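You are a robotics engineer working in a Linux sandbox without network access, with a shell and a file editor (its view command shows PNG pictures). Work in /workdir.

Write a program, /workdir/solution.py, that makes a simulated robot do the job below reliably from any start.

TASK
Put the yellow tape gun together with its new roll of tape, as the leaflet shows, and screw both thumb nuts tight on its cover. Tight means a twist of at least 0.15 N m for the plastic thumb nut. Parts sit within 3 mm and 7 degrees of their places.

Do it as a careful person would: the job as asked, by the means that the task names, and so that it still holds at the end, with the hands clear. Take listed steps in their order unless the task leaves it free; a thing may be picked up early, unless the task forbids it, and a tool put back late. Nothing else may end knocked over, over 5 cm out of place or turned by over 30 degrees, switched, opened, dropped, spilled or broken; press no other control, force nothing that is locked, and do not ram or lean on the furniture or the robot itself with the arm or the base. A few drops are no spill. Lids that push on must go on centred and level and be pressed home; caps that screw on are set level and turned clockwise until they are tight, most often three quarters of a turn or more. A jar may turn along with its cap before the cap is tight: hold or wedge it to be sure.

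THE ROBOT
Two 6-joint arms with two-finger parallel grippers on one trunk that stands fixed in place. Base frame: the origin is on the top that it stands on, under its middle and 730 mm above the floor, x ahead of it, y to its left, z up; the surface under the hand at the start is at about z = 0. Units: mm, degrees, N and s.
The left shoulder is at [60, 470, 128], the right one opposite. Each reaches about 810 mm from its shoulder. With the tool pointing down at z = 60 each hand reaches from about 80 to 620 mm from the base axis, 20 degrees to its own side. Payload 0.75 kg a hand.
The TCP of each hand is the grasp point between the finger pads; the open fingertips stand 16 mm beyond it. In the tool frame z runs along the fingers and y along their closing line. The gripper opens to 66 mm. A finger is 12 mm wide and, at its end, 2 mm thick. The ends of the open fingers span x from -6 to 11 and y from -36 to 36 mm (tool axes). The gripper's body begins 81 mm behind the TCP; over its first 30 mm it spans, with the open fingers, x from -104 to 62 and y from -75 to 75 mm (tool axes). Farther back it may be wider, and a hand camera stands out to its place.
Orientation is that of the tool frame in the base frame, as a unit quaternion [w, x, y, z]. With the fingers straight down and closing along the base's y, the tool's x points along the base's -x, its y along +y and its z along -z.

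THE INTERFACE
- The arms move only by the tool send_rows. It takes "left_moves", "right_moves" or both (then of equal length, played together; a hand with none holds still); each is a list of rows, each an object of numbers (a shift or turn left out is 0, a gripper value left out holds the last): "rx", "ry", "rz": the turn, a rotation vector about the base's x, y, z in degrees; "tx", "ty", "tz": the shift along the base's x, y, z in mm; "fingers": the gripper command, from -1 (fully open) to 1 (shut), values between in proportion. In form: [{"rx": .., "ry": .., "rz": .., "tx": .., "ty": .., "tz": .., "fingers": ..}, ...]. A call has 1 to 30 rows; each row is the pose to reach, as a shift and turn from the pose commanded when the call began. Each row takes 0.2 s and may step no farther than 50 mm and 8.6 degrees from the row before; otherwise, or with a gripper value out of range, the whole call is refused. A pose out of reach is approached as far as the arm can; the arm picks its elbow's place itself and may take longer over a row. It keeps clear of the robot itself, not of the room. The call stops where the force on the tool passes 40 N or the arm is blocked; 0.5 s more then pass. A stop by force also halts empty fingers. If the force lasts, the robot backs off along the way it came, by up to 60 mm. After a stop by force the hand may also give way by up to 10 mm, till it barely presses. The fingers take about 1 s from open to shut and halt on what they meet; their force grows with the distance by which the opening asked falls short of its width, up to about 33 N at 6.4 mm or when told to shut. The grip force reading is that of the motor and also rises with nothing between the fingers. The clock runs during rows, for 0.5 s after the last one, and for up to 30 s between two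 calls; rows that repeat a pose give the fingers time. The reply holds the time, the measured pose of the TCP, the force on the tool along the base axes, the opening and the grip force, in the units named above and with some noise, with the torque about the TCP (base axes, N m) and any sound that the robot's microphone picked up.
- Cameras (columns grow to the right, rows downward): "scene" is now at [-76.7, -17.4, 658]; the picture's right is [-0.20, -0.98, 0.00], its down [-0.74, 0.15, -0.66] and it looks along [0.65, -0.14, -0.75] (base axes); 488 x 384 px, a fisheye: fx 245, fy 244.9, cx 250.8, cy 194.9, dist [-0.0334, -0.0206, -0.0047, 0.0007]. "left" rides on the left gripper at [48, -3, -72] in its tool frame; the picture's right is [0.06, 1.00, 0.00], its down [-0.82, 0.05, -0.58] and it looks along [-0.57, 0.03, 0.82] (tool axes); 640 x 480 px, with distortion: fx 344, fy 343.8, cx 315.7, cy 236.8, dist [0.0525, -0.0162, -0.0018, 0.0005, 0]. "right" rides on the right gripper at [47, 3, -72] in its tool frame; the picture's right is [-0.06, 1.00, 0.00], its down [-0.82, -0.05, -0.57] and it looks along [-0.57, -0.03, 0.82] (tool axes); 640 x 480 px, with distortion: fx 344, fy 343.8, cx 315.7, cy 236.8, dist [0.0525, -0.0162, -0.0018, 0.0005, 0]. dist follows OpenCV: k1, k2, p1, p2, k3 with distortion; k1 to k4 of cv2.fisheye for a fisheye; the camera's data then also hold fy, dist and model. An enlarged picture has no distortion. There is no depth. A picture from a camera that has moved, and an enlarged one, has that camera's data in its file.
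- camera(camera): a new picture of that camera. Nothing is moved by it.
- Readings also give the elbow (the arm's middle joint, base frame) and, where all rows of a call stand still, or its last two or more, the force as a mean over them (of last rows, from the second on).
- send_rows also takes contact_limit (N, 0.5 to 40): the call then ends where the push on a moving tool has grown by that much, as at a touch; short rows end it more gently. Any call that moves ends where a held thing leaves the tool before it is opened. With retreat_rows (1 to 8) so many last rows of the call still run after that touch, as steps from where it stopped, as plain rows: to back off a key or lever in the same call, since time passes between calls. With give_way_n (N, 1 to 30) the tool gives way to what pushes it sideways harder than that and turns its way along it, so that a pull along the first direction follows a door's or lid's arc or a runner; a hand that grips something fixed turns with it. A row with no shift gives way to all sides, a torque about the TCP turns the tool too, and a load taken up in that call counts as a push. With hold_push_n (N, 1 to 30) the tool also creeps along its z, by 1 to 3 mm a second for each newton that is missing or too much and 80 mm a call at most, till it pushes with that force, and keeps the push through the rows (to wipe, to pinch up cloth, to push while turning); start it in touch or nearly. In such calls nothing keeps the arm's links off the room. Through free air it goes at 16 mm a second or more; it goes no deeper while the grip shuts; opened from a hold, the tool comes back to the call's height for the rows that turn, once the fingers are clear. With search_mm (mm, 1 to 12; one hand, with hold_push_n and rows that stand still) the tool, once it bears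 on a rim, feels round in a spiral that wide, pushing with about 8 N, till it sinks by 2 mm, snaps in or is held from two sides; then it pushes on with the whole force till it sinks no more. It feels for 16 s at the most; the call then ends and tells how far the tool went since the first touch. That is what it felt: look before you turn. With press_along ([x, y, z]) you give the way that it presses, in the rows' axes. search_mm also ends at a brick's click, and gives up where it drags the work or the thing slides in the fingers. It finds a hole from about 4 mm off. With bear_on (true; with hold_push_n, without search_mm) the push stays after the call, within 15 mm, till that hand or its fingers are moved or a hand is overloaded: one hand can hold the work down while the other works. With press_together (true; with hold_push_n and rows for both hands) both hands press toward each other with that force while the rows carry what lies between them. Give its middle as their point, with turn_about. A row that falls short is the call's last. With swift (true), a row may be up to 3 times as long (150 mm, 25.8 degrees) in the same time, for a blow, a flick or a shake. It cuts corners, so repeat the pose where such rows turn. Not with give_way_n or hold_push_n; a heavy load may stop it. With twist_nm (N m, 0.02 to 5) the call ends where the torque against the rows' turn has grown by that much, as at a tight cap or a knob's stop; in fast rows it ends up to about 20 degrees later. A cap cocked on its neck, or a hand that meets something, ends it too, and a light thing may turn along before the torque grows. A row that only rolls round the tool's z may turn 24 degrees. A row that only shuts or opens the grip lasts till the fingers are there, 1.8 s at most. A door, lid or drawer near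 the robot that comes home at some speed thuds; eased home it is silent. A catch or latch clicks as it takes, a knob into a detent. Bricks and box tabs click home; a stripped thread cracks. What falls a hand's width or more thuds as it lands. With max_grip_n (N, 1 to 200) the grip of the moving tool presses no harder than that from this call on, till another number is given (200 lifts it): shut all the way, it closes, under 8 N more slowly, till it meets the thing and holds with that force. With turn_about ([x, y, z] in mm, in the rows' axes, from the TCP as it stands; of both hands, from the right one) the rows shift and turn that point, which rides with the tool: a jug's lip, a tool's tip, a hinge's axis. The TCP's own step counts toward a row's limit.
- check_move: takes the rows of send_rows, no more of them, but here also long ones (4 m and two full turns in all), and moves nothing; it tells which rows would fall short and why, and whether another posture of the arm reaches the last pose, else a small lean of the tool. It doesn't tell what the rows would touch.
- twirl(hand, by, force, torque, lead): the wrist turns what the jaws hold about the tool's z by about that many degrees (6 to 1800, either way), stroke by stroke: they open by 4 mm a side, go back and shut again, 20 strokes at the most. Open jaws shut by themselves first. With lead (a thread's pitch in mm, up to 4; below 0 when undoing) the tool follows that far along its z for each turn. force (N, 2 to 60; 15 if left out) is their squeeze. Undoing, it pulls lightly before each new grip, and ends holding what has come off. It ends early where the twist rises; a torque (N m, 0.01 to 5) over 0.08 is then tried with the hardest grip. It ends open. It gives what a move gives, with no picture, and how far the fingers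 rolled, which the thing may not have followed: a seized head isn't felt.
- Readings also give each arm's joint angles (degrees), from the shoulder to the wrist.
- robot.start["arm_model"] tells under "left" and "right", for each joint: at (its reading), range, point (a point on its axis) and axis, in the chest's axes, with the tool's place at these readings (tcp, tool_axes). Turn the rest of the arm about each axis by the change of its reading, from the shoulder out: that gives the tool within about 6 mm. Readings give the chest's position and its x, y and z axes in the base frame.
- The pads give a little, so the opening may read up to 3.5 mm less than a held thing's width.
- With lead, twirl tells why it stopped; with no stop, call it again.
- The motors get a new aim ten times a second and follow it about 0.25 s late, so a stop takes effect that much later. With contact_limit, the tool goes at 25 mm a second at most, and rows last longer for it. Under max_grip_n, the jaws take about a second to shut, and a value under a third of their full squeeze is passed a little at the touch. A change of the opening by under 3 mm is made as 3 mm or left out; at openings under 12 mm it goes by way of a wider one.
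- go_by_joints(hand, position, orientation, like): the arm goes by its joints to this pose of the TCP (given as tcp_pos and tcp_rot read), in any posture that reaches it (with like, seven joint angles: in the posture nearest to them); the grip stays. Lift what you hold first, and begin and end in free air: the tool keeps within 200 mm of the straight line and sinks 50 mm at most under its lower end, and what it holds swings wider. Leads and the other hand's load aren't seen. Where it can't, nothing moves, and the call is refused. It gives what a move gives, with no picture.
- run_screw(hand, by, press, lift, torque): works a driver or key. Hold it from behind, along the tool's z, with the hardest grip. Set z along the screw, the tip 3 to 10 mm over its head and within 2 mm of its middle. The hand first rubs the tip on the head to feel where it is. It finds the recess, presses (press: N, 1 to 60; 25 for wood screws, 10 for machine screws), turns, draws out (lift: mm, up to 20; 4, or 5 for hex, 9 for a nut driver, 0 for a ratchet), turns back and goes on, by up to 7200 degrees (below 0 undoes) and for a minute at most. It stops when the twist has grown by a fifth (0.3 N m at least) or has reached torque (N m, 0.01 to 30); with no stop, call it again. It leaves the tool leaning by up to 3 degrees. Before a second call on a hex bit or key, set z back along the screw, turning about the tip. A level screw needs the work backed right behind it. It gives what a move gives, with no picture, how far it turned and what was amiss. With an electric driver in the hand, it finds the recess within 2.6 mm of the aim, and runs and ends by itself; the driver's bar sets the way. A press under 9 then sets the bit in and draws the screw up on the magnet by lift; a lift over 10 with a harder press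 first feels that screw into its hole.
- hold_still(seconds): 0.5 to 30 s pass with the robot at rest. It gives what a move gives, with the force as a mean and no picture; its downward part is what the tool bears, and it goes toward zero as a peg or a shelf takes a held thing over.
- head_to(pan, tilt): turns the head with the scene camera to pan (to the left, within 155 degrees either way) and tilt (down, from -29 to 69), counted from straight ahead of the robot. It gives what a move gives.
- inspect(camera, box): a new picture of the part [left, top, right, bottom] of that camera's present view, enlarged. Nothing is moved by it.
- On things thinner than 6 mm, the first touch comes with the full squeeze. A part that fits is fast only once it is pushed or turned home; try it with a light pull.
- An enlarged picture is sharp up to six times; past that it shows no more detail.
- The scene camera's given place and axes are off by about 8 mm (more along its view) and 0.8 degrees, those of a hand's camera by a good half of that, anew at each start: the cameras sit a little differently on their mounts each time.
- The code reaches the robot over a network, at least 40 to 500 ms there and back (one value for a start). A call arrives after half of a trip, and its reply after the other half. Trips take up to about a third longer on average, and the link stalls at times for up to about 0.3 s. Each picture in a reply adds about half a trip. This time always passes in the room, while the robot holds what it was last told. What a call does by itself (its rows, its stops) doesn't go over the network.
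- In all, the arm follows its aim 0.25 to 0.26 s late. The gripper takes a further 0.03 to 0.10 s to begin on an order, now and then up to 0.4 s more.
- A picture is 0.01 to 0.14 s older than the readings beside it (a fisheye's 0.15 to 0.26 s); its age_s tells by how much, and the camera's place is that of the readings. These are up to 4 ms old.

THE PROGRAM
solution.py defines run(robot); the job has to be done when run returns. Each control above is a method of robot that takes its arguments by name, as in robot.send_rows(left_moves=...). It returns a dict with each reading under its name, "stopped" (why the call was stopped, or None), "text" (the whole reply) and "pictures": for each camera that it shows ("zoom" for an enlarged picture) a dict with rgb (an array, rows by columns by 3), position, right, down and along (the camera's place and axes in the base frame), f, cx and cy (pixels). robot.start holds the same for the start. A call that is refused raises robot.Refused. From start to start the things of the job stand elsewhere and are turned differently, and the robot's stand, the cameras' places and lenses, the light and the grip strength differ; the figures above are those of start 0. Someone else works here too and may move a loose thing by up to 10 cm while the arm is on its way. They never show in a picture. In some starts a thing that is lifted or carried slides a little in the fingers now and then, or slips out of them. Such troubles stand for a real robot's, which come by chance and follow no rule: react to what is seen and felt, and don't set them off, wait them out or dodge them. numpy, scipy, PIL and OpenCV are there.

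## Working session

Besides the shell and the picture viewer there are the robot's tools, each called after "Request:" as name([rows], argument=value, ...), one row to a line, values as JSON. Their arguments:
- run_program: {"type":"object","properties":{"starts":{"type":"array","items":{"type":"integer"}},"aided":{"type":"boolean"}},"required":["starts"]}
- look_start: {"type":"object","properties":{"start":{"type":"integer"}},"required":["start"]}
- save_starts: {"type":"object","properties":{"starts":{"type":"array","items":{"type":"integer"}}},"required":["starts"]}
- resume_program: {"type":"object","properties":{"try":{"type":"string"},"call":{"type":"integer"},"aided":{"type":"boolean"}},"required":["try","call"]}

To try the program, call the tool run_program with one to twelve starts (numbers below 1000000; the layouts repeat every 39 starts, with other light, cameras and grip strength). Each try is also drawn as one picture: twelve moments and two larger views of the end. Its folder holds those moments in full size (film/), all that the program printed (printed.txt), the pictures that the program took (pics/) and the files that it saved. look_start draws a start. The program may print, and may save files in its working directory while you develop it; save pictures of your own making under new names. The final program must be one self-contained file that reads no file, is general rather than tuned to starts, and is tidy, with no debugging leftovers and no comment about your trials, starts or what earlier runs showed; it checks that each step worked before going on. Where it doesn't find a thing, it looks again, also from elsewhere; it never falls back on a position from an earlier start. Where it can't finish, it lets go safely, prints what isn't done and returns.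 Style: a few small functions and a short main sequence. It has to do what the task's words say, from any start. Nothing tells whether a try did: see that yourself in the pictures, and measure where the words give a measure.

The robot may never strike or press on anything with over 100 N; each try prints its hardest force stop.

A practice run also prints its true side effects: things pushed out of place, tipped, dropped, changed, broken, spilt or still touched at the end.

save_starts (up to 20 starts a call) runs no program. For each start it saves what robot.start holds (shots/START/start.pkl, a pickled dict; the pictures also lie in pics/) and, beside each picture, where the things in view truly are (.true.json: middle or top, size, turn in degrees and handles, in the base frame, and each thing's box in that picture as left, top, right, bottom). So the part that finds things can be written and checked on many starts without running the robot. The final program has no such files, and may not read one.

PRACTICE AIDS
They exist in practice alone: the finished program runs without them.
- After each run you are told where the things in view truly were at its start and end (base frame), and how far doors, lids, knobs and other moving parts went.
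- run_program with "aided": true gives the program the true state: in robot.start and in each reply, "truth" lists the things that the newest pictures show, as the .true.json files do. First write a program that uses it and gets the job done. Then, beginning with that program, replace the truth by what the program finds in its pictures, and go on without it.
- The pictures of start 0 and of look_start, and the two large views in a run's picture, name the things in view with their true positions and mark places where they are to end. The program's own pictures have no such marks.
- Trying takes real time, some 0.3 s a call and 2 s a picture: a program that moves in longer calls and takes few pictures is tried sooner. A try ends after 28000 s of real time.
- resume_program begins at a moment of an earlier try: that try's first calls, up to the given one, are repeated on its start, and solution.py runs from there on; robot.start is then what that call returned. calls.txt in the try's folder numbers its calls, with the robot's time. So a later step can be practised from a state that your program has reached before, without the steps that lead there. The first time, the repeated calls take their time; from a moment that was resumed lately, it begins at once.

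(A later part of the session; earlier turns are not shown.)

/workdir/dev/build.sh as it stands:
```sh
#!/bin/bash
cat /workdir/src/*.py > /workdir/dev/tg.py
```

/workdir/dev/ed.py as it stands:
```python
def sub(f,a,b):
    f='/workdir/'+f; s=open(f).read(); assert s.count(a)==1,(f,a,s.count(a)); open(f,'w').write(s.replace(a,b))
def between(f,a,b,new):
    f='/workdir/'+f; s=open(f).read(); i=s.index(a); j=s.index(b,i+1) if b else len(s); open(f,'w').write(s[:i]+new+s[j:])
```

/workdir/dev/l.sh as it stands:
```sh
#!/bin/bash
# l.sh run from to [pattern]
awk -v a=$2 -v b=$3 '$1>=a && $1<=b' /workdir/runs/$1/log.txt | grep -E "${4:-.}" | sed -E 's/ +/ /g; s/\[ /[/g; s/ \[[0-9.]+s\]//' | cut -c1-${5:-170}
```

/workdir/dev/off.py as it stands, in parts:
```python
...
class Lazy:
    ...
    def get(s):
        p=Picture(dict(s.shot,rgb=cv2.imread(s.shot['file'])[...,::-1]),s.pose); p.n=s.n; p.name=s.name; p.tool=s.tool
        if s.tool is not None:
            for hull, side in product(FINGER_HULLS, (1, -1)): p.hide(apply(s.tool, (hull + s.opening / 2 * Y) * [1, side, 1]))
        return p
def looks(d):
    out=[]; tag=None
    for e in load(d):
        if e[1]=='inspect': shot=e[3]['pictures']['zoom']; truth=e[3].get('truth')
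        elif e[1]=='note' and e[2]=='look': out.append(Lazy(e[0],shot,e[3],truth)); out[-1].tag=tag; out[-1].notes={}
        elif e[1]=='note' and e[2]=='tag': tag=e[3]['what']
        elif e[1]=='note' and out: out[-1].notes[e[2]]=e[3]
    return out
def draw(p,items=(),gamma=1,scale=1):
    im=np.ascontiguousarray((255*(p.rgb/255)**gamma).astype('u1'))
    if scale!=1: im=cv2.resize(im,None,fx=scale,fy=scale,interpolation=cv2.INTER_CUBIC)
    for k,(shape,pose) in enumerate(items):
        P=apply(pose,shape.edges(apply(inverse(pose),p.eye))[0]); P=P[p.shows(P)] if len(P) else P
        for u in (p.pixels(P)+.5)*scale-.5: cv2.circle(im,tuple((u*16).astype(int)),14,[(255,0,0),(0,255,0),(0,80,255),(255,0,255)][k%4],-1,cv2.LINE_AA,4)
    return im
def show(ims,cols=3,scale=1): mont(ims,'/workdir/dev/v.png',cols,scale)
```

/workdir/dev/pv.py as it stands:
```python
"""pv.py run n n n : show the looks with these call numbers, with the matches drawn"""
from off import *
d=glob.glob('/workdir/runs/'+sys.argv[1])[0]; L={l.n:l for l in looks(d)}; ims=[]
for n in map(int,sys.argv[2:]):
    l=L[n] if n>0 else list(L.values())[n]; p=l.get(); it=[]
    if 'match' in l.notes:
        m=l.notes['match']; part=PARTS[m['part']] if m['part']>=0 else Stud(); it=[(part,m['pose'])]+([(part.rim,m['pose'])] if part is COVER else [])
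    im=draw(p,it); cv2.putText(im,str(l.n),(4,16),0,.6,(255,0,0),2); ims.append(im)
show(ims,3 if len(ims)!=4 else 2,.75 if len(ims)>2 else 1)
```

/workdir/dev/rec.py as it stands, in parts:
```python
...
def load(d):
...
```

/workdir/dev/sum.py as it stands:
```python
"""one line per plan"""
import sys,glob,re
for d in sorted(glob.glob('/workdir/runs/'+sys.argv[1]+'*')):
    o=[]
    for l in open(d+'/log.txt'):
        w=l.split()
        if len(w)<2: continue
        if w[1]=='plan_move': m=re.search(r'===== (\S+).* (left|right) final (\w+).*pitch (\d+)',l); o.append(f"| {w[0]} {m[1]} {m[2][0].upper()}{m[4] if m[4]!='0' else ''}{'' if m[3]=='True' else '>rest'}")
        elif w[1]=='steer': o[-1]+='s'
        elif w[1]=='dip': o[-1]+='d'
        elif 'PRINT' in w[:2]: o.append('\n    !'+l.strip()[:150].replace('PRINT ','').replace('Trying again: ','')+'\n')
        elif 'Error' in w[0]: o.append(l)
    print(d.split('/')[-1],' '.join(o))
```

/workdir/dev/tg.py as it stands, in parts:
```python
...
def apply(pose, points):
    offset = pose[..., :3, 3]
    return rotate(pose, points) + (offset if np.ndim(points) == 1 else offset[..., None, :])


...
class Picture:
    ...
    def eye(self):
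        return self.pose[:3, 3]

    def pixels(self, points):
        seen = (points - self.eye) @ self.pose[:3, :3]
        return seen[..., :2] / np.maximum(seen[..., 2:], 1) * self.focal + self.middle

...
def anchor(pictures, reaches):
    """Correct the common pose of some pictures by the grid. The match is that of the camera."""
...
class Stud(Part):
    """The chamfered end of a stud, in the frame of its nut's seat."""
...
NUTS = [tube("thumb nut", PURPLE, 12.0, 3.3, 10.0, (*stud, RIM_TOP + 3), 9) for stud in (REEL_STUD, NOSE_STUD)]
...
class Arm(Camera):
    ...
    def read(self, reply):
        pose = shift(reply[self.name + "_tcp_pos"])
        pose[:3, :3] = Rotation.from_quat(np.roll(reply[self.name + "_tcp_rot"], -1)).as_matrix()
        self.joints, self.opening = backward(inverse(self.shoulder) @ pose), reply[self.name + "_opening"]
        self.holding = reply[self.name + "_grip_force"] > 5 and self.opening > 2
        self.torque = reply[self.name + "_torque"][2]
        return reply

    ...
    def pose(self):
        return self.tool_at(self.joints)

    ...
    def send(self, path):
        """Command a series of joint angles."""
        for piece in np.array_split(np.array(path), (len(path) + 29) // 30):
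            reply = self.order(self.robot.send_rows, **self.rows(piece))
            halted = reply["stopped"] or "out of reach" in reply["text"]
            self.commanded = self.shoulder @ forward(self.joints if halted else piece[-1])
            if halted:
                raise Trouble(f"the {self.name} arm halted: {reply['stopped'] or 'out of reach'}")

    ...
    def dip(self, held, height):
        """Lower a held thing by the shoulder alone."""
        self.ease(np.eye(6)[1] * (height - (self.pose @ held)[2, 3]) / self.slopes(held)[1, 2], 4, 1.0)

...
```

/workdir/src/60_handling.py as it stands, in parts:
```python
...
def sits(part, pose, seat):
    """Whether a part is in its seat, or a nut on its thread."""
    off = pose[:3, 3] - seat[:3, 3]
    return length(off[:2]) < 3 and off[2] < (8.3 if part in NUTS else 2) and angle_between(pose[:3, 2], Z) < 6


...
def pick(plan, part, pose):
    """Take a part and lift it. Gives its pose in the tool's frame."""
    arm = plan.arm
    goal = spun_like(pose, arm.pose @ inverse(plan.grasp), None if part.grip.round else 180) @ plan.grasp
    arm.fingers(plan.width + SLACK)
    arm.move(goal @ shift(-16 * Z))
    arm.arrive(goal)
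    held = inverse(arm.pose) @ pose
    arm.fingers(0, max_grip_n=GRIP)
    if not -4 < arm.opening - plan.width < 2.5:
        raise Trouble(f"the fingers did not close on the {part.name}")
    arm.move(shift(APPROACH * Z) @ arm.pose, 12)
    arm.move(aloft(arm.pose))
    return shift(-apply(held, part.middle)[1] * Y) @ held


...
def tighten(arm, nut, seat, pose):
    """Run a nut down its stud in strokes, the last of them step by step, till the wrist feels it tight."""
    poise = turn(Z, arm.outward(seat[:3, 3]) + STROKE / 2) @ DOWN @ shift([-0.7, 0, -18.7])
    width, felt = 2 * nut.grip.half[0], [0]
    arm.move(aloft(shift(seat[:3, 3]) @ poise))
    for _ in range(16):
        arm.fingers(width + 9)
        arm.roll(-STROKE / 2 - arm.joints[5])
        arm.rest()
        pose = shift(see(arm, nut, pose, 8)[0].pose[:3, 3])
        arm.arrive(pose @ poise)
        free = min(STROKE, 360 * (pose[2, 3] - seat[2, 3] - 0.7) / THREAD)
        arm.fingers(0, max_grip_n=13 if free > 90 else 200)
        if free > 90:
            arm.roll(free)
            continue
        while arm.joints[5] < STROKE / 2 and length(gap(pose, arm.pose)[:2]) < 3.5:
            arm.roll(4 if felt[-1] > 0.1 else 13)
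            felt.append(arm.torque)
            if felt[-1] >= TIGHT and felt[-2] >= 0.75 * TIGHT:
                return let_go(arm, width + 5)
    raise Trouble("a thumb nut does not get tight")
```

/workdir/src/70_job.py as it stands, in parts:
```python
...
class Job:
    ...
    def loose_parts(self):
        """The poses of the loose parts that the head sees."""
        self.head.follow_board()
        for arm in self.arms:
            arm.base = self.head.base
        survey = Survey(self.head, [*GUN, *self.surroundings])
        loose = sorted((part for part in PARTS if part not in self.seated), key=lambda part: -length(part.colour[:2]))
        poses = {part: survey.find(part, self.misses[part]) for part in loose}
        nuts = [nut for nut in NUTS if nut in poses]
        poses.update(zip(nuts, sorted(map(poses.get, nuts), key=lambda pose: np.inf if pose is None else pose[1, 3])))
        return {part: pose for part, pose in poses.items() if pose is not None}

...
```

Request:
run_program(starts=[10,29,32,37])

```text
start 10: the program ran to its end; ended at 2276 s after 1653 calls; force stops 0; side effects: none; picture: runs/025_start10/film.png
truly, at the start (base frame, mm): large reel gear middle [195.0, -259.0, 22.0], turned 175.0 degrees; idler gear middle [227.0, -355.0, 22.0], turned -47.0 degrees; small winding gear middle [358.0, -477.0, 22.0], turned 93.0 degrees; adhesive tape roll middle [438.0, -473.0, 17.0], turned 146.0 degrees; guide roller middle [245.0, -166.0, 21.0], turned 117.0 degrees; nose roller middle [166.0, 23.0, 10.0], turned 90.0 degrees; reel guard middle [166.0, -89.0, 7.0], turned 109.0 degrees; tape gun cover middle [395.0, 117.0, 19.0], turned 118.0 degrees; plastic thumb nut middle [110.0, 71.0, 5.0], turned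 5.0 degrees; plastic thumb nut middle [265.0, 165.0, 16.0], turned 169.0 degrees; wooden stamp middle [290.0, 570.0, 11.0], turned -82.0 degrees; box leaflet middle [519.0, 730.0, 133.0], turned -90.0 degrees; tape gun body middle [386.0, -192.0, 30.0], turned -90.0 degrees; grey project board middle [345.0, -180.0, 13.0], turned -90.0 degrees; tape gun leaflet middle [610.0, -180.0, 133.0], turned -90.0 degrees
truly, at the end (base frame, mm): large reel gear middle [381.0, -194.0, 26.0], turned 163.0 degrees; idler gear middle [363.0, -155.0, 26.0], turned 162.0 degrees; small winding gear middle [386.0, -131.0, 26.0], turned 10.0 degrees; adhesive tape roll middle [380.0, -194.0, 27.0], turned 157.0 degrees; reel guard middle [428.0, -175.0, 23.0], turned -90.0 degrees; tape gun cover middle [387.0, -148.0, 45.0], turned -89.0 degrees; plastic thumb nut middle [381.0, -194.0, 51.0], turned 2.0 degrees; plastic thumb nut middle [242.0, -14.0, 16.0], turned 97.0 degrees; wooden stamp middle [290.0, 570.0, 11.0], turned -82.0 degrees; tape gun body middle [387.0, -191.0, 30.0], turned -90.0 degrees; box leaflet middle [519.0, 730.0, 133.0], turned -90.0 degrees; grey project board middle [345.0, -180.0, 13.0], turned -90.0 degrees; white tray middle [230.0, -780.0, 14.0], turned -90.0 degrees; tape gun leaflet middle [610.0, -180.0, 133.0], turned -90.0 degrees

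start 29: the program ran to its end; ended at 1037 s after 754 calls; force stops 0; side effects: none; picture: runs/025_start29/film.png
truly, at the start (base frame, mm): large reel gear middle [255.0, -326.0, 22.0], turned -60.0 degrees; idler gear middle [171.0, -285.0, 16.0], turned 36.0 degrees; small winding gear middle [385.0, -345.0, 22.0], turned 42.0 degrees; adhesive tape roll middle [514.0, -416.0, 14.0], turned 38.0 degrees; take-up spool middle [391.0, -481.0, 13.0], turned 6.0 degrees; nose roller middle [171.0, -234.0, 10.0], turned 92.0 degrees; reel guard middle [206.0, 19.0, 20.0], turned 146.0 degrees; tape gun cover middle [326.0, 229.0, 19.0], turned -50.0 degrees; plastic thumb nut middle [121.0, -15.0, 5.0], turned -19.0 degrees; plastic thumb nut middle [177.0, -31.0, 5.0], turned 74.0 degrees; wooden stamp middle [290.0, 670.0, 11.0], turned -82.0 degrees; white tray middle [230.0, -680.0, 14.0], turned -90.0 degrees; tape gun body middle [386.0, -92.0, 30.0], turned -90.0 degrees; box leaflet middle [519.0, 830.0, 133.0], turned -90.0 degrees; grey project board middle [345.0, -80.0, 13.0], turned -90.0 degrees; paint pot middle [60.0, -690.0, 24.0], turned -90.0 degrees
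truly, at the end (base frame, mm): idler gear middle [363.0, -56.0, 26.0], turned 42.0 degrees; adhesive tape roll middle [380.0, -95.0, 27.0], turned 7.0 degrees; nose roller middle [349.0, 42.0, 25.0], turned -2.0 degrees; reel guard middle [428.0, -78.0, 23.0], turned 89.0 degrees; tape gun cover middle [387.0, -50.0, 45.0], turned -91.0 degrees; plastic thumb nut middle [376.0, 9.0, 45.0], turned -1.0 degrees; wooden stamp middle [290.0, 670.0, 11.0], turned -82.0 degrees; white tray middle [230.0, -680.0, 14.0], turned -90.0 degrees; paint pot middle [60.0, -690.0, 24.0], turned -90.0 degrees; tape gun body middle [387.0, -92.0, 30.0], turned -91.0 degrees; box leaflet middle [519.0, 830.0, 133.0], turned -90.0 degrees

start 32: the program ran to its end; ended at 1123 s after 822 calls; force stops 0; side effects: none; picture: runs/025_start32/film.png
truly, at the start (base frame, mm): large reel gear middle [217.0, -348.0, 22.0], turned -176.0 degrees; idler gear middle [183.0, -67.0, 19.0], turned -67.0 degrees; small winding gear middle [465.0, -342.0, 22.0], turned -131.0 degrees; adhesive tape roll middle [397.0, -481.0, 14.0], turned -143.0 degrees; take-up spool middle [484.0, -425.0, 18.0], turned -100.0 degrees; guide roller middle [267.0, -45.0, 21.0], turned 130.0 degrees; nose roller middle [170.0, 105.0, 10.0], turned 98.0 degrees; reel guard middle [290.0, 27.0, 20.0], turned -179.0 degrees; tape gun cover middle [398.0, 254.0, 19.0], turned 27.0 degrees; plastic thumb nut middle [104.0, 26.0, 5.0], turned -5.0 degrees; plastic thumb nut middle [205.0, 217.0, 16.0], turned 115.0 degrees; grey project board middle [345.0, -80.0, 13.0], turned -90.0 degrees; tape gun body middle [386.0, -92.0, 30.0], turned -90.0 degrees; tape gun leaflet middle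 [614.0, -85.0, 133.0], turned -90.0 degrees
truly, at the end (base frame, mm): idler gear middle [363.0, -55.0, 26.0], turned -142.0 degrees; adhesive tape roll middle [380.0, -95.0, 27.0], turned 162.0 degrees; nose roller middle [347.0, 42.0, 25.0], turned -85.0 degrees; reel guard middle [428.0, -77.0, 23.0], turned 89.0 degrees; tape gun cover middle [386.0, -49.0, 45.0], turned -91.0 degrees; plastic thumb nut middle [375.0, 10.0, 45.0], turned -57.0 degrees; wooden stamp middle [290.0, 670.0, 11.0], turned -82.0 degrees; white tray middle [230.0, -680.0, 14.0], turned -90.0 degrees; paint pot middle [60.0, -690.0, 24.0], turned -90.0 degrees; tape gun body middle [386.0, -92.0, 30.0], turned -90.0 degrees; box leaflet middle [519.0, 830.0, 133.0], turned -90.0 degrees

start 37: the program ran to its end; ended at 1075 s after 766 calls; force stops 0; side effects: none; picture: runs/025_start37/film.png
truly, at the start (base frame, mm): large reel gear middle [281.0, -126.0, 22.0], turned -3.0 degrees; idler gear middle [208.0, -251.0, 22.0], turned -100.0 degrees; small winding gear middle [326.0, -476.0, 20.0], turned -162.0 degrees; adhesive tape roll middle [370.0, -393.0, 17.0], turned 57.0 degrees; take-up spool middle [489.0, -346.0, 18.0], turned 60.0 degrees; nose roller middle [200.0, -441.0, 21.0], turned -90.0 degrees; reel guard middle [162.0, 125.0, 7.0], turned -136.0 degrees; tape gun cover middle [412.0, 262.0, 19.0], turned -114.0 degrees; plastic thumb nut middle [173.0, -113.0, 5.0], turned 21.0 degrees; plastic thumb nut middle [275.0, 221.0, 16.0], turned -37.0 degrees; grey project board middle [345.0, -80.0, 13.0], turned -90.0 degrees; tape gun body middle [386.0, -92.0, 30.0], turned -90.0 degrees; tape gun leaflet middle [610.0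, -80.0, 133.0], turned -90.0 degrees
truly, at the end (base frame, mm): large reel gear middle [380.0, -94.0, 26.0], turned -20.0 degrees; idler gear middle [362.0, -55.0, 26.0], turned 73.0 degrees; adhesive tape roll middle [379.0, -94.0, 27.0], turned -93.0 degrees; reel guard middle [427.0, -77.0, 23.0], turned 90.0 degrees; tape gun cover middle [387.0, -50.0, 45.0], turned -90.0 degrees; plastic thumb nut middle [375.0, 10.0, 45.0], turned -73.0 degrees; wooden stamp middle [290.0, 670.0, 11.0], turned -82.0 degrees; white tray middle [230.0, -680.0, 14.0], turned -90.0 degrees; paint pot middle [60.0, -690.0, 24.0], turned -90.0 degrees; tape gun body middle [386.0, -92.0, 30.0], turned -91.0 degrees; box leaflet middle [518.0, 830.0, 133.0], turned -90.0 degrees
```

```bash
cd /workdir; python3 dev/sum.py 025; grep -h "locate stud" runs/025*/log.txt | sed -E 's/ +/ /g' | cut -c1-150
```

```text
025_start10 | 64 large Rssd | 112 idler Rssd | 156 small Rssd | 201 take-up Rssd | 246 tape Rssd | 287 nose L90>rests | 323 nose R39ssd | 368 guide Rssd | 407 reel R90>rests | 441 reel R39ssd | 483 cover L>restdds | 521 cover Rssd | 557 thumb R15ssdd 
    !587 the thumb nut does not sit in its place.
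 | 602 thumb L>rests | 638 thumb Rssddsd 
    !680 the thumb nut is not where it should be.
 | 695 thumb Rssddsddsddsddsddsddsdd 
    !786 the thumb nut does not go onto its pin.
 | 801 thumb Rssddsddsddsddsddsddsdd 
    !898 the thumb nut does not go onto its pin.
 | 913 thumb Rssddsddsddsddsddsddsdd 
    !1009 the thumb nut does not go onto its pin.
 | 1024 thumb Rssddsddsddsddsddsddsdd 
    !1109 the thumb nut does not go onto its pin.
 | 1124 thumb Rssddsddsddsddsddsddsdd 
    !1226 the thumb nut does not go onto its pin.
 | 1241 thumb Rssddsddsddsddsddsddsdd 
    !1337 the thumb nut does not go onto its pin.
 | 1352 thumb Rssddsddsddsddsddsddsdd 
    !1441 the thumb nut does not go onto its pin.
 | 1456 thumb Rssddsddsddsddsddsddsdd 
    !1546 the thumb nut does not go onto its pin.
 | 1561 thumb Rssddsddsddsddsddsddsdd 
    !1653 the thumb nut does not go onto its pin.
 
    !1653 Stopped: too many tries with the thumb nut. Not yet fast in the gun: thumb nut, thumb nut

025_start29 | 64 large Rdssd | 115 idler Rssd | 159 small Rssd | 204 take-up R15dssd | 254 tape Rssd | 294 nose R39ssd | 347 guide Rssdd | 390 reel R39ssd | 440 cover L28ssdd | 481 thumb Rssddsssdssssss | 619 thumb L15ssddsdssssdddssdsddds 
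    !754 The tape gun is put together and both thumb nuts are tight.

025_start32 | 64 large Rs 
    !80 the right arm halted: stopped in row 6 (right hand): the held thing left the tool; the commanded pose is now the measured one.
 | 99 large Rssd | 145 idler R15ssd | 187 small R 
    !195 the small gear is not where it should be.
 | 212 small Rssd | 254 take-up Rssd | 296 tape Rssd | 345 nose L39ssd | 390 guide Rssd | 432 reel R28dssd | 475 cover L15s 
    !491 the left arm halted: stopped in row 7 (left hand): the held thing left the tool; the commanded pose is now the measured one.
 | 502 cover L15ssd | 542 thumb Rssddsssssddsssdds | 684 thumb L15ssddsssdddsssdsdss 
    !822 The tape gun is put together and both thumb nuts are tight.

025_start37 | 64 large Rssd | 111 idler Rssd | 159 small R15dssd | 204 take-up R15ssd | 249 tape Rssd | 296 nose R15ssd | 340 guide Rssd | 380 reel L90>rests | 413 reel R39ssd | 465 cover L28ssd | 503 thumb Rssddsdssssssss | 639 thumb L15ssddssssdddsdsdss 
    !766 The tape gun is put together and both thumb nuts are tight.

572 locate stud [ 34.8 -15.61 40. ] tilt 0.0 share 0.64 43 from guess [-0.15 -0.06 0.02 0. 0. -0. ] [0.0s]
653 locate stud [ 33.18 -12.83 40. ] tilt 0.0 share 0.25 17 from guess [-1.77 2.72 0.02 0. 0. 0. ] [0.0s]
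709 locate stud [ 34.27 -14.66 40. ] tilt 0.0 share 0.46 31 from guess [-0.68 0.89 0.02 -0. 0. 0. ] [0.0s]
818 locate stud [ 34.84 -12.8 40. ] tilt 0.0 share 0.33 22 from guess [-0.11 2.75 0.02 0. -0. 0. ] [0.0s]
931 locate stud [ 35.19 -13.62 40. ] tilt 0.0 share 0.33 22 from guess [ 0.24 1.93 0.02 -0. 0. -0. ] [0.0s]
1039 locate stud [ 35.22 -11.89 40. ] tilt 0.0 share 0.28 19 from guess [ 0.28 3.66 0.02 -0. 0. 0. ] [0.0s]
1138 locate stud [ 35.39 -11.82 40. ] tilt 0.0 share 0.24 16 from guess [ 0.45 3.73 0.02 -0. 0. -0. ] [0.0s]
1257 locate stud [ 34.39 -12.73 40. ] tilt 0.0 share 0.28 19 from guess [-0.55 2.82 0.02 -0. 0. -0. ] [0.0s]
1367 locate stud [ 34.6 -11.44 40. ] tilt 0.0 share 0.24 16 from guess [-0.35 4.11 0.02 0. -0. -0. ] [0.0s]
1471 locate stud [ 35.58 -12.01 40. ] tilt 0.0 share 0.25 17 from guess [ 0.63 3.54 0.02 -0. 0. 0. ] [0.0s]
1576 locate stud [ 35.45 -12.73 40. ] tilt 0.0 share 0.33 22 from guess [ 0.5 2.82 0.02 -0. 0. -0. ] [0.0s]
495 locate stud [ 35.82 -14.06 40. ] tilt 0.0 share 0.37 25 from guess [-0.19 0.19 0.03 0. -0. 0. ] [0.0s]
635 locate stud [31.14 88.45 40. ] tilt 0.0 share 1.0 57 from guess [ 1.46 -1.3 0.01 0. 0. 0. ] [0.0s]
557 locate stud [ 34.69 -14.46 40. ] tilt 0.0 share 0.54 36 from guess [ 0.05 0.5 0.03 -0. -0. 0. ] [0.0s]
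701 locate stud [31.1 88.48 40. ] tilt 0.0 share 0.77 44 from guess [ 3.05 -0.53 0.04 0. 0. 0. ] [0.0s]
517 locate stud [ 35.05 -13.88 40. ] tilt 0.0 share 0.39 26 from guess [-0.38 1.02 0.04 -0. 0. -0. ] [0.0s]
655 locate stud [31.03 88.4 40. ] tilt 0.0 share 0.96 55 from guess [ 2.36 -0.67 0.05 0. 0. -0. ] [0.0s]
```

```bash
cd /workdir; dev/l.sh 025_start10 570 588 "dip|in_hand|steer|find_seat|locate|PRINT" 170 | sed 's/dq.*//' ; python3 dev/pv.py 025_start10 572 583 653; for s in 29 32 37; do echo == $s; awk '/locate stud/{c=14} c-->0' runs/025_start$s/log.txt | grep -E "stud|dip|steer|find_seat" | sed -E 's/ +/ /g; s/\[ /[/g; s/ \[[0-9.]+s\]//; s/dq.*//' | cut -c1-110; done
```

```text
572 locate stud [34.8 -15.61 40. ] tilt 0.0 share 0.64 43 from guess [-0.15 -0.06 0.02 0. 0. -0. ]
572 find_seat [35.02 -15.67 39.93] body [-0.37 -1.23 -0.03 -0.01 -0.01 0.57]
573 locate thumb nut [48.62 -29.05 71.18] tilt 1.6 share 0.85 69 from guess [-0.2 0.23 1.11 -1.37 0.05 0.15]
573 in_hand thumb nut [2.15 0.09 19.84] change [0.46 0.09 -0.49 0.19 0.17 0.16] open 22.7
577 steer left [0.22 0.53 4.62 -0.05 0.05 -0.22]
578 dip at [34.44 -15.91 47.75] wanted z 45.9
579 locate thumb nut [34.33 -15.99 48.31] tilt 2.1 share 0.85 70 from guess [-0.11 -0.09 0.56 -1.33 0.27 0.01]
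579 in_hand thumb nut [2.32 -0.06 19.3 ] change [0.17 -0.15 -0.54 1.1 -0.74 0.29] open 22.7
580 dip at [34.54 -15.59 47.51] wanted z 44.4
581 locate thumb nut [34.65 -15.55 47.44] tilt 1.8 share 0.88 71 from guess [0.11 0.04 -0.07 0.12 -0.47 0.1 ]
581 in_hand thumb nut [2.3 0. 19.29] change [-0.02 0.06 -0.01 -0.07 -0.08 -0.07] open 22.7
585 locate thumb nut [34.42 -15.54 48.27] tilt 1.0 share 0.83 81 from guess [-0.18 0.02 0.75 1.31 -1.72 -0.59]
587 PRINT Trying again: the thumb nut does not sit in its place.
== 29
495 locate stud [35.82 -14.06 40. ] tilt 0.0 share 0.37 25 from guess [-0.19 0.19 0.03 0. -0. 0. ]
495 find_seat [35.96 -14.23 39.96] body [0.79 0.31 -0.03 0.01 -0.01 0.19]
498 steer left [0.53 0.16 4.72 -0.05 0.03 -0.02]
499 dip at [35.63 -15.46 48.08] wanted z 46.0
501 dip at [35.36 -15.77 45.92] wanted z 44.5
635 locate stud [31.14 88.45 40. ] tilt 0.0 share 1.0 57 from guess [1.46 -1.3 0.01 0. 0. 0. ]
635 find_seat [31.06 88.56 40.09] body [0.79 0.31 -0.03 0.01 -0.01 0.19]
638 steer left [0.31 -0.22 5.77 -0.01 -0.13 -0.1 ]
639 dip at [30.41 89.08 49.05] wanted z 46.1
641 dip at [30.46 89.09 46.72] wanted z 44.6
== 32
557 locate stud [34.69 -14.46 40. ] tilt 0.0 share 0.54 36 from guess [0.05 0.5 0.03 -0. -0. 0. ]
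557 find_seat [34.77 -14.41 39.96] body [-0.62 -0.5 -0.03 -0.01 -0. 0.33]
562 steer left [0.74 0.44 2.89 0.19 -0.35 0.15]
563 dip at [35.09 -14.4 48.24] wanted z 46.0
565 dip at [34.82 -14.99 45.74] wanted z 44.5
701 locate stud [31.1 88.48 40. ] tilt 0.0 share 0.77 44 from guess [3.05 -0.53 0.04 0. 0. 0. ]
701 find_seat [31.06 88.37 40.02] body [-0.62 -0.5 -0.03 -0.01 -0. 0.33]
705 steer left [0.69 -0.46 6.87 -0.1 0.05 -0.19]
706 dip at [30.44 89.05 47.25] wanted z 46.0
== 37
517 locate stud [35.05 -13.88 40. ] tilt 0.0 share 0.39 26 from guess [-0.38 1.02 0.04 -0. 0. -0. ]
517 find_seat [35.16 -13.75 40.01] body [0.15 -0.49 -0.04 -0.01 -0. 0.43]
519 steer left [0.09 0.46 4.54 0.02 0.21 -0.13]
520 dip at [34.45 -14.25 46.12] wanted z 46.0
655 locate stud [31.03 88.4 40. ] tilt 0.0 share 0.96 55 from guess [2.36 -0.67 0.05 0. 0. -0. ]
655 find_seat [30.97 88.39 39.9 ] body [0.15 -0.49 -0.04 -0.01 -0. 0.43]
657 steer left [0.01 -0.93 6.38 -0.04 0.04 -0.06]
658 dip at [30.53 88.23 46.12] wanted z 45.9Traceback (most recent call last):
  File "/workdir/dev/pv.py", line 5, in <module>
    l=L[n] if n>0 else list(L.values())[n]; p=l.get(); it=[]
      ~^^^
KeyError: 583
```

```bash
cd /workdir; cat > dev/t.py <<'E'
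from off import *
ims=[]
for d,n in (('025_start10',572),('025_start29',495),('025_start32',557),('025_start37',517),('025_start29',635),('025_start32',701),('025_start37',655)):
    l={l.n:l for l in looks('/workdir/runs/'+d)}[n]; p=l.get(); anchor([p],(4,1.5,.8)); m=l.notes['match']['pose']
    u=p.pixels(apply(m,4*Z)).astype(int); s=5
    im=draw(p,[(Stud(),m)],scale=s); im=np.pad(im,((200,200),(200,200),(0,0)))[u[1]*s+50:u[1]*s+350,u[0]*s+50:u[0]*s+350]; ims.append(im)
l={l.n:l for l in looks('/workdir/runs/025_start10')}[585]; ims.append(cv2.resize(draw(l.get(),[(NUTS[0],l.notes['match']['pose'])]),(300,300)))
show(ims,4,1)
E
python3 dev/t.py; grep -h -B1 "right move \[.* 145\.\]\|left move \[.* 145\.\]" runs/02[345]*/log.txt | grep "locate thumb" | sed -E 's/ +/ /g' | cut -c1-100
```

```text
831 locate thumb nut [ 34.69 -16.01 46.91] tilt 1.5 share 0.92 88 from guess [-0.62 -0.35 0.9 0.06 1
899 locate thumb nut [28.21 89.18 47.4 ] tilt 2.3 share 0.74 73 from guess [-1.1 1.25 1.35 1.76 1.48
705 locate thumb nut [ 35.56 -15.36 46.07] tilt 1.3 share 0.9 93 from guess [ 0.35 0.03 0.1 0.38 -1.
742 locate thumb nut [29.37 89.32 46.08] tilt 0.4 share 0.81 84 from guess [0.5 0.86 0.19 0.32 0.2 0
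485 locate thumb nut [ 34.25 -15.63 46.28] tilt 1.0 share 0.82 85 from guess [ 0.12 -0.01 -0.49 0.84
627 locate thumb nut [30.76 88.61 45.97] tilt 1.0 share 0.95 88 from guess [ 3.07 1.02 -0.46 0.96 -0
479 locate thumb nut [ 34.34 -14.92 46.27] tilt 1.2 share 0.92 95 from guess [-0.06 -0.41 0.29 -0.6 
1139 locate thumb nut [28.63 91.1 46.17] tilt 0.4 share 0.82 86 from guess [-0.16 0.24 0.31 0.37 0.2
475 locate thumb nut [ 34.61 -14.52 46.02] tilt 0.8 share 0.84 87 from guess [ 0.33 0.14 -1.72 0.73 
1259 locate thumb nut [28.27 89.11 46.05] tilt 0.4 share 0.87 86 from guess [-0.11 -0.28 0.03 -0.69 
585 locate thumb nut [ 34.42 -15.54 48.27] tilt 1.0 share 0.83 81 from guess [-0.18 0.02 0.75 1.31 -
506 locate thumb nut [ 35.53 -15.78 45.94] tilt 0.3 share 0.86 89 from guess [ 0.15 -0.08 0.05 0.3 -
646 locate thumb nut [30.2 89.02 47.25] tilt 2.1 share 0.85 83 from guess [-0.16 0.5 0.43 0.83 0.68 
570 locate thumb nut [ 34.88 -14.68 45.8 ] tilt 0.2 share 0.87 90 from guess [ 0.05 0.24 0.05 0.14 -
711 locate thumb nut [30.7 89.25 46.35] tilt 0.9 share 0.92 87 from guess [ 0.33 0.27 -0.84 0.29 -1.
525 locate thumb nut [ 34.63 -14.56 46.4 ] tilt 1.0 share 0.83 85 from guess [ 0.15 -0.34 0.41 -0.38
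663 locate thumb nut [30.37 88.16 46.85] tilt 2.6 share 0.82 80 from guess [-0.12 -0.05 0.89 -0.58 2
```

View /workdir/dev/v.png

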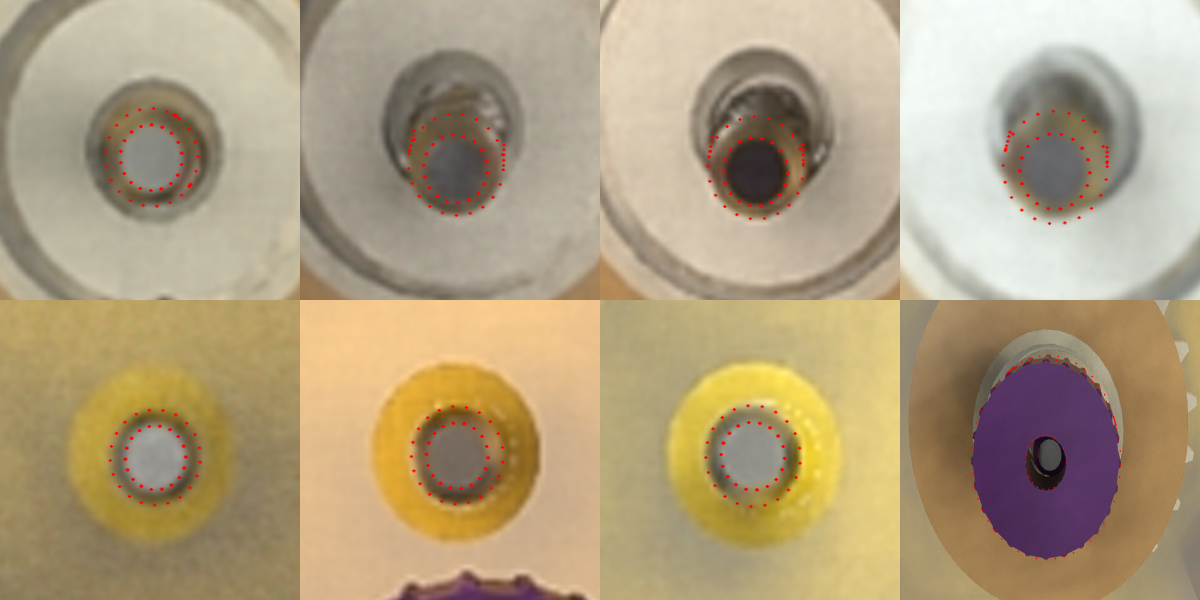

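```bash
cd /workdir; dev/l.sh 025_start29 648 754 "dip|arrive|locate|PRINT| move |roll [0-9]" 120 | sed 's/dq.*//; s/from guess.*//' | awk '/ roll /{printf "%s:%s ",$3,$5; next} {print}'
```

```text
649 left move [29. 89. 105.] err [-0.34 -0.46 -0.26 0. -0.13 -0.24] 
652 left move [30. 90. 105.] err [1.9 0.63 2.9 -0.38 -0.38 0.13] 
656 locate thumb nut [30.34 88.64 46.44] tilt 0.8 share 0.82 85 
657 left move [30. 89. 65.] err [-0.83 0.14 -0.1 0.01 0.05 -0.22] 
657 arrive [-0.83 0.14 -0.1 0.01 0.05 -0.22]
270:0.05 663 locate thumb nut [30.5 89.31 45.51] tilt 0.7 share 0.82 86 
664 left move [31. 90. 64.] err [0.41 0.97 -1.79 -0.08 -0.02 -0.03] 
665 dip at [30.94 90.47 63.93] wanted z 64.2
665 arrive [0.31 0.47 -0.29 -0.17 -0.09 -0.04]
270:0.05 671 locate thumb nut [30.3 89.21 44.58] tilt 0.6 share 0.84 87 
672 left move [30. 90. 63.] err [0.11 0.26 1.15 0.27 0.1 0.03] 
672 arrive [0.11 0.26 1.15 0.27 0.1 0.03]
270:0.04 678 locate thumb nut [30.61 89.24 43.7 ] tilt 0.5 share 0.82 85 
679 left move [31. 90. 62.] err [-0.79 0.05 -0.07 -0.08 -0.02 -0.2 ] 
679 arrive [-0.79 0.05 -0.07 -0.08 -0.02 -0.2 ]
270:0.05 685 locate thumb nut [29.91 89.52 42.91] tilt 0.5 share 0.82 86 
686 left move [30. 90. 62.] err [1.49 0.57 1.6 -0.19 -0.25 -0.03] 
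688 arrive [0.8 0.17 -0.09 -0.18 -0.09 -0.44]
270:0.04 694 locate thumb nut [30.29 89.43 42.01] tilt 0.3 share 0.81 84 
695 left move [30. 90. 61.] err [0.52 0.45 2.02 -0.08 -0.02 0.12] 
696 dip at [31.34 89.77 63.83] wanted z 60.7
697 dip at [30.84 90.66 58.55] wanted z 59.5
698 dip at [31.04 90.35 63.36] wanted z 62.4
698 arrive [0.62 0.23 2.65 0.38 0.33 0.09]
270:0.06 704 locate thumb nut [30.84 89.19 41.6 ] tilt 0.6 share 0.79 82 
705 left move [31. 90. 60.] err [0.57 1.4 0.23 0.08 -0.04 0.06] 
707 arrive [0.09 -0.69 1.31 -0.28 -0.32 0.07]
270:0.01 713 locate thumb nut [30.38 89.17 40.81] tilt 0.4 share 0.82 85 
714 left move [31. 90. 60.] err [0.24 0.22 -2.17 0.01 0.05 -0.18] 
715 dip at [30.75 89.48 59.43] wanted z 59.5
715 arrive [0.24 -0.37 -0.08 -0.17 -0.09 -0.18]
13:0.02 13:0.04 13:0.05 13:0.02 13:0.07 13:0.03 13:0.03 13:0.04 13:0.06 13:0.0 13:0.02 13:0.03 13:0.06 13:0.05 13:0.07 13:0.05 13:0.02 13:0.08 13:0.07 13:0.03 13:0.04 13:0.06 742 locate thumb nut [30.67 89.14 39.86] tilt 0.5 share 0.86 89 
743 left move [31. 90. 59.] err [0.36 -0.45 2.87 -0.17 -0.09 0.12] 
744 dip at [30.95 89.67 61.03] wanted z 58.6
745 dip at [31.35 89.87 60.53] wanted z 57.6
746 dip at [31.25 89.48 57.54] wanted z 57.0
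746 arrive [0.46 -0.35 -1.02 0.01 0.05 0.07]
13:0.25 4:0.29 751 left move [31. 89. 86.] err [0.08 -0.07 0.99 -0. 0.01 0.08] 
753 left move [31. 89. 145.] err [-0.13 -0.08 4.48 -0.47 -0.31 0.14] 
754 PRINT The tape gun is put together and both thumb nuts are tight.
```

```bash
cd /workdir; python3 - <<'E'
import sys; sys.path.insert(0,'dev')
from ed import *
sub('src/60_handling.py','(8.3 if part in NUTS else 2)','(part.entry if part in NUTS else 2)')
sub('src/60_handling.py','''        if free > 90:
''','''        if pose[2, 3] > seat[2, 3] + 7:
            arm.dip(np.eye(4), arm.pose[2, 3] - 3)
        if free > 90:
''')
sub('src/70_job.py','key=lambda pose: np.inf if pose is None','key=lambda pose: -np.inf if pose is None')
import glob
from rec import load
for d in sorted(glob.glob('runs/0*')):
    try: L=load(d)
    except Exception: continue
    last={}
    for e in L:
        if e[1]=='send_rows':
            h='left' if 'left_moves' in e[2] else 'right'
            if 'max_grip_n' in e[2]: last[h]=(e[0],e[3]['clock'],e[3][h+'_tcp_pos'],e[3][h+'_opening'])
            if e[3]['stopped'] and 'left the tool' in e[3]['stopped']: print(d,e[0],e[3]['clock'],e[3][h+'_tcp_pos'],last.get(h))
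E
bash dev/build.sh
```

```text
runs/015_start9 359 601.6 [382.1, -41.7, 88.5] (355, 586.8, [409.9, 134.6, 29.0], 13.3)
runs/019_start9 195 339.8 [379.3, -154.9, 59.4] (194, 336.4, [381.3, -148.4, 58.9], 21.8)
runs/021_start10 234 334.8 [439.9, -476.7, 72.4] (233, 332.2, [439.5, -476.4, 30.0], 52.7)
runs/025_start32 75 102.8 [217.4, -347.1, 106.4] (73, 98.1, [218.1, -348.1, 35.9], 22.8)
runs/025_start32 486 614.6 [383.2, 238.9, 73.2] (485, 612.0, [382.3, 238.7, 32.2], 13.3)
```

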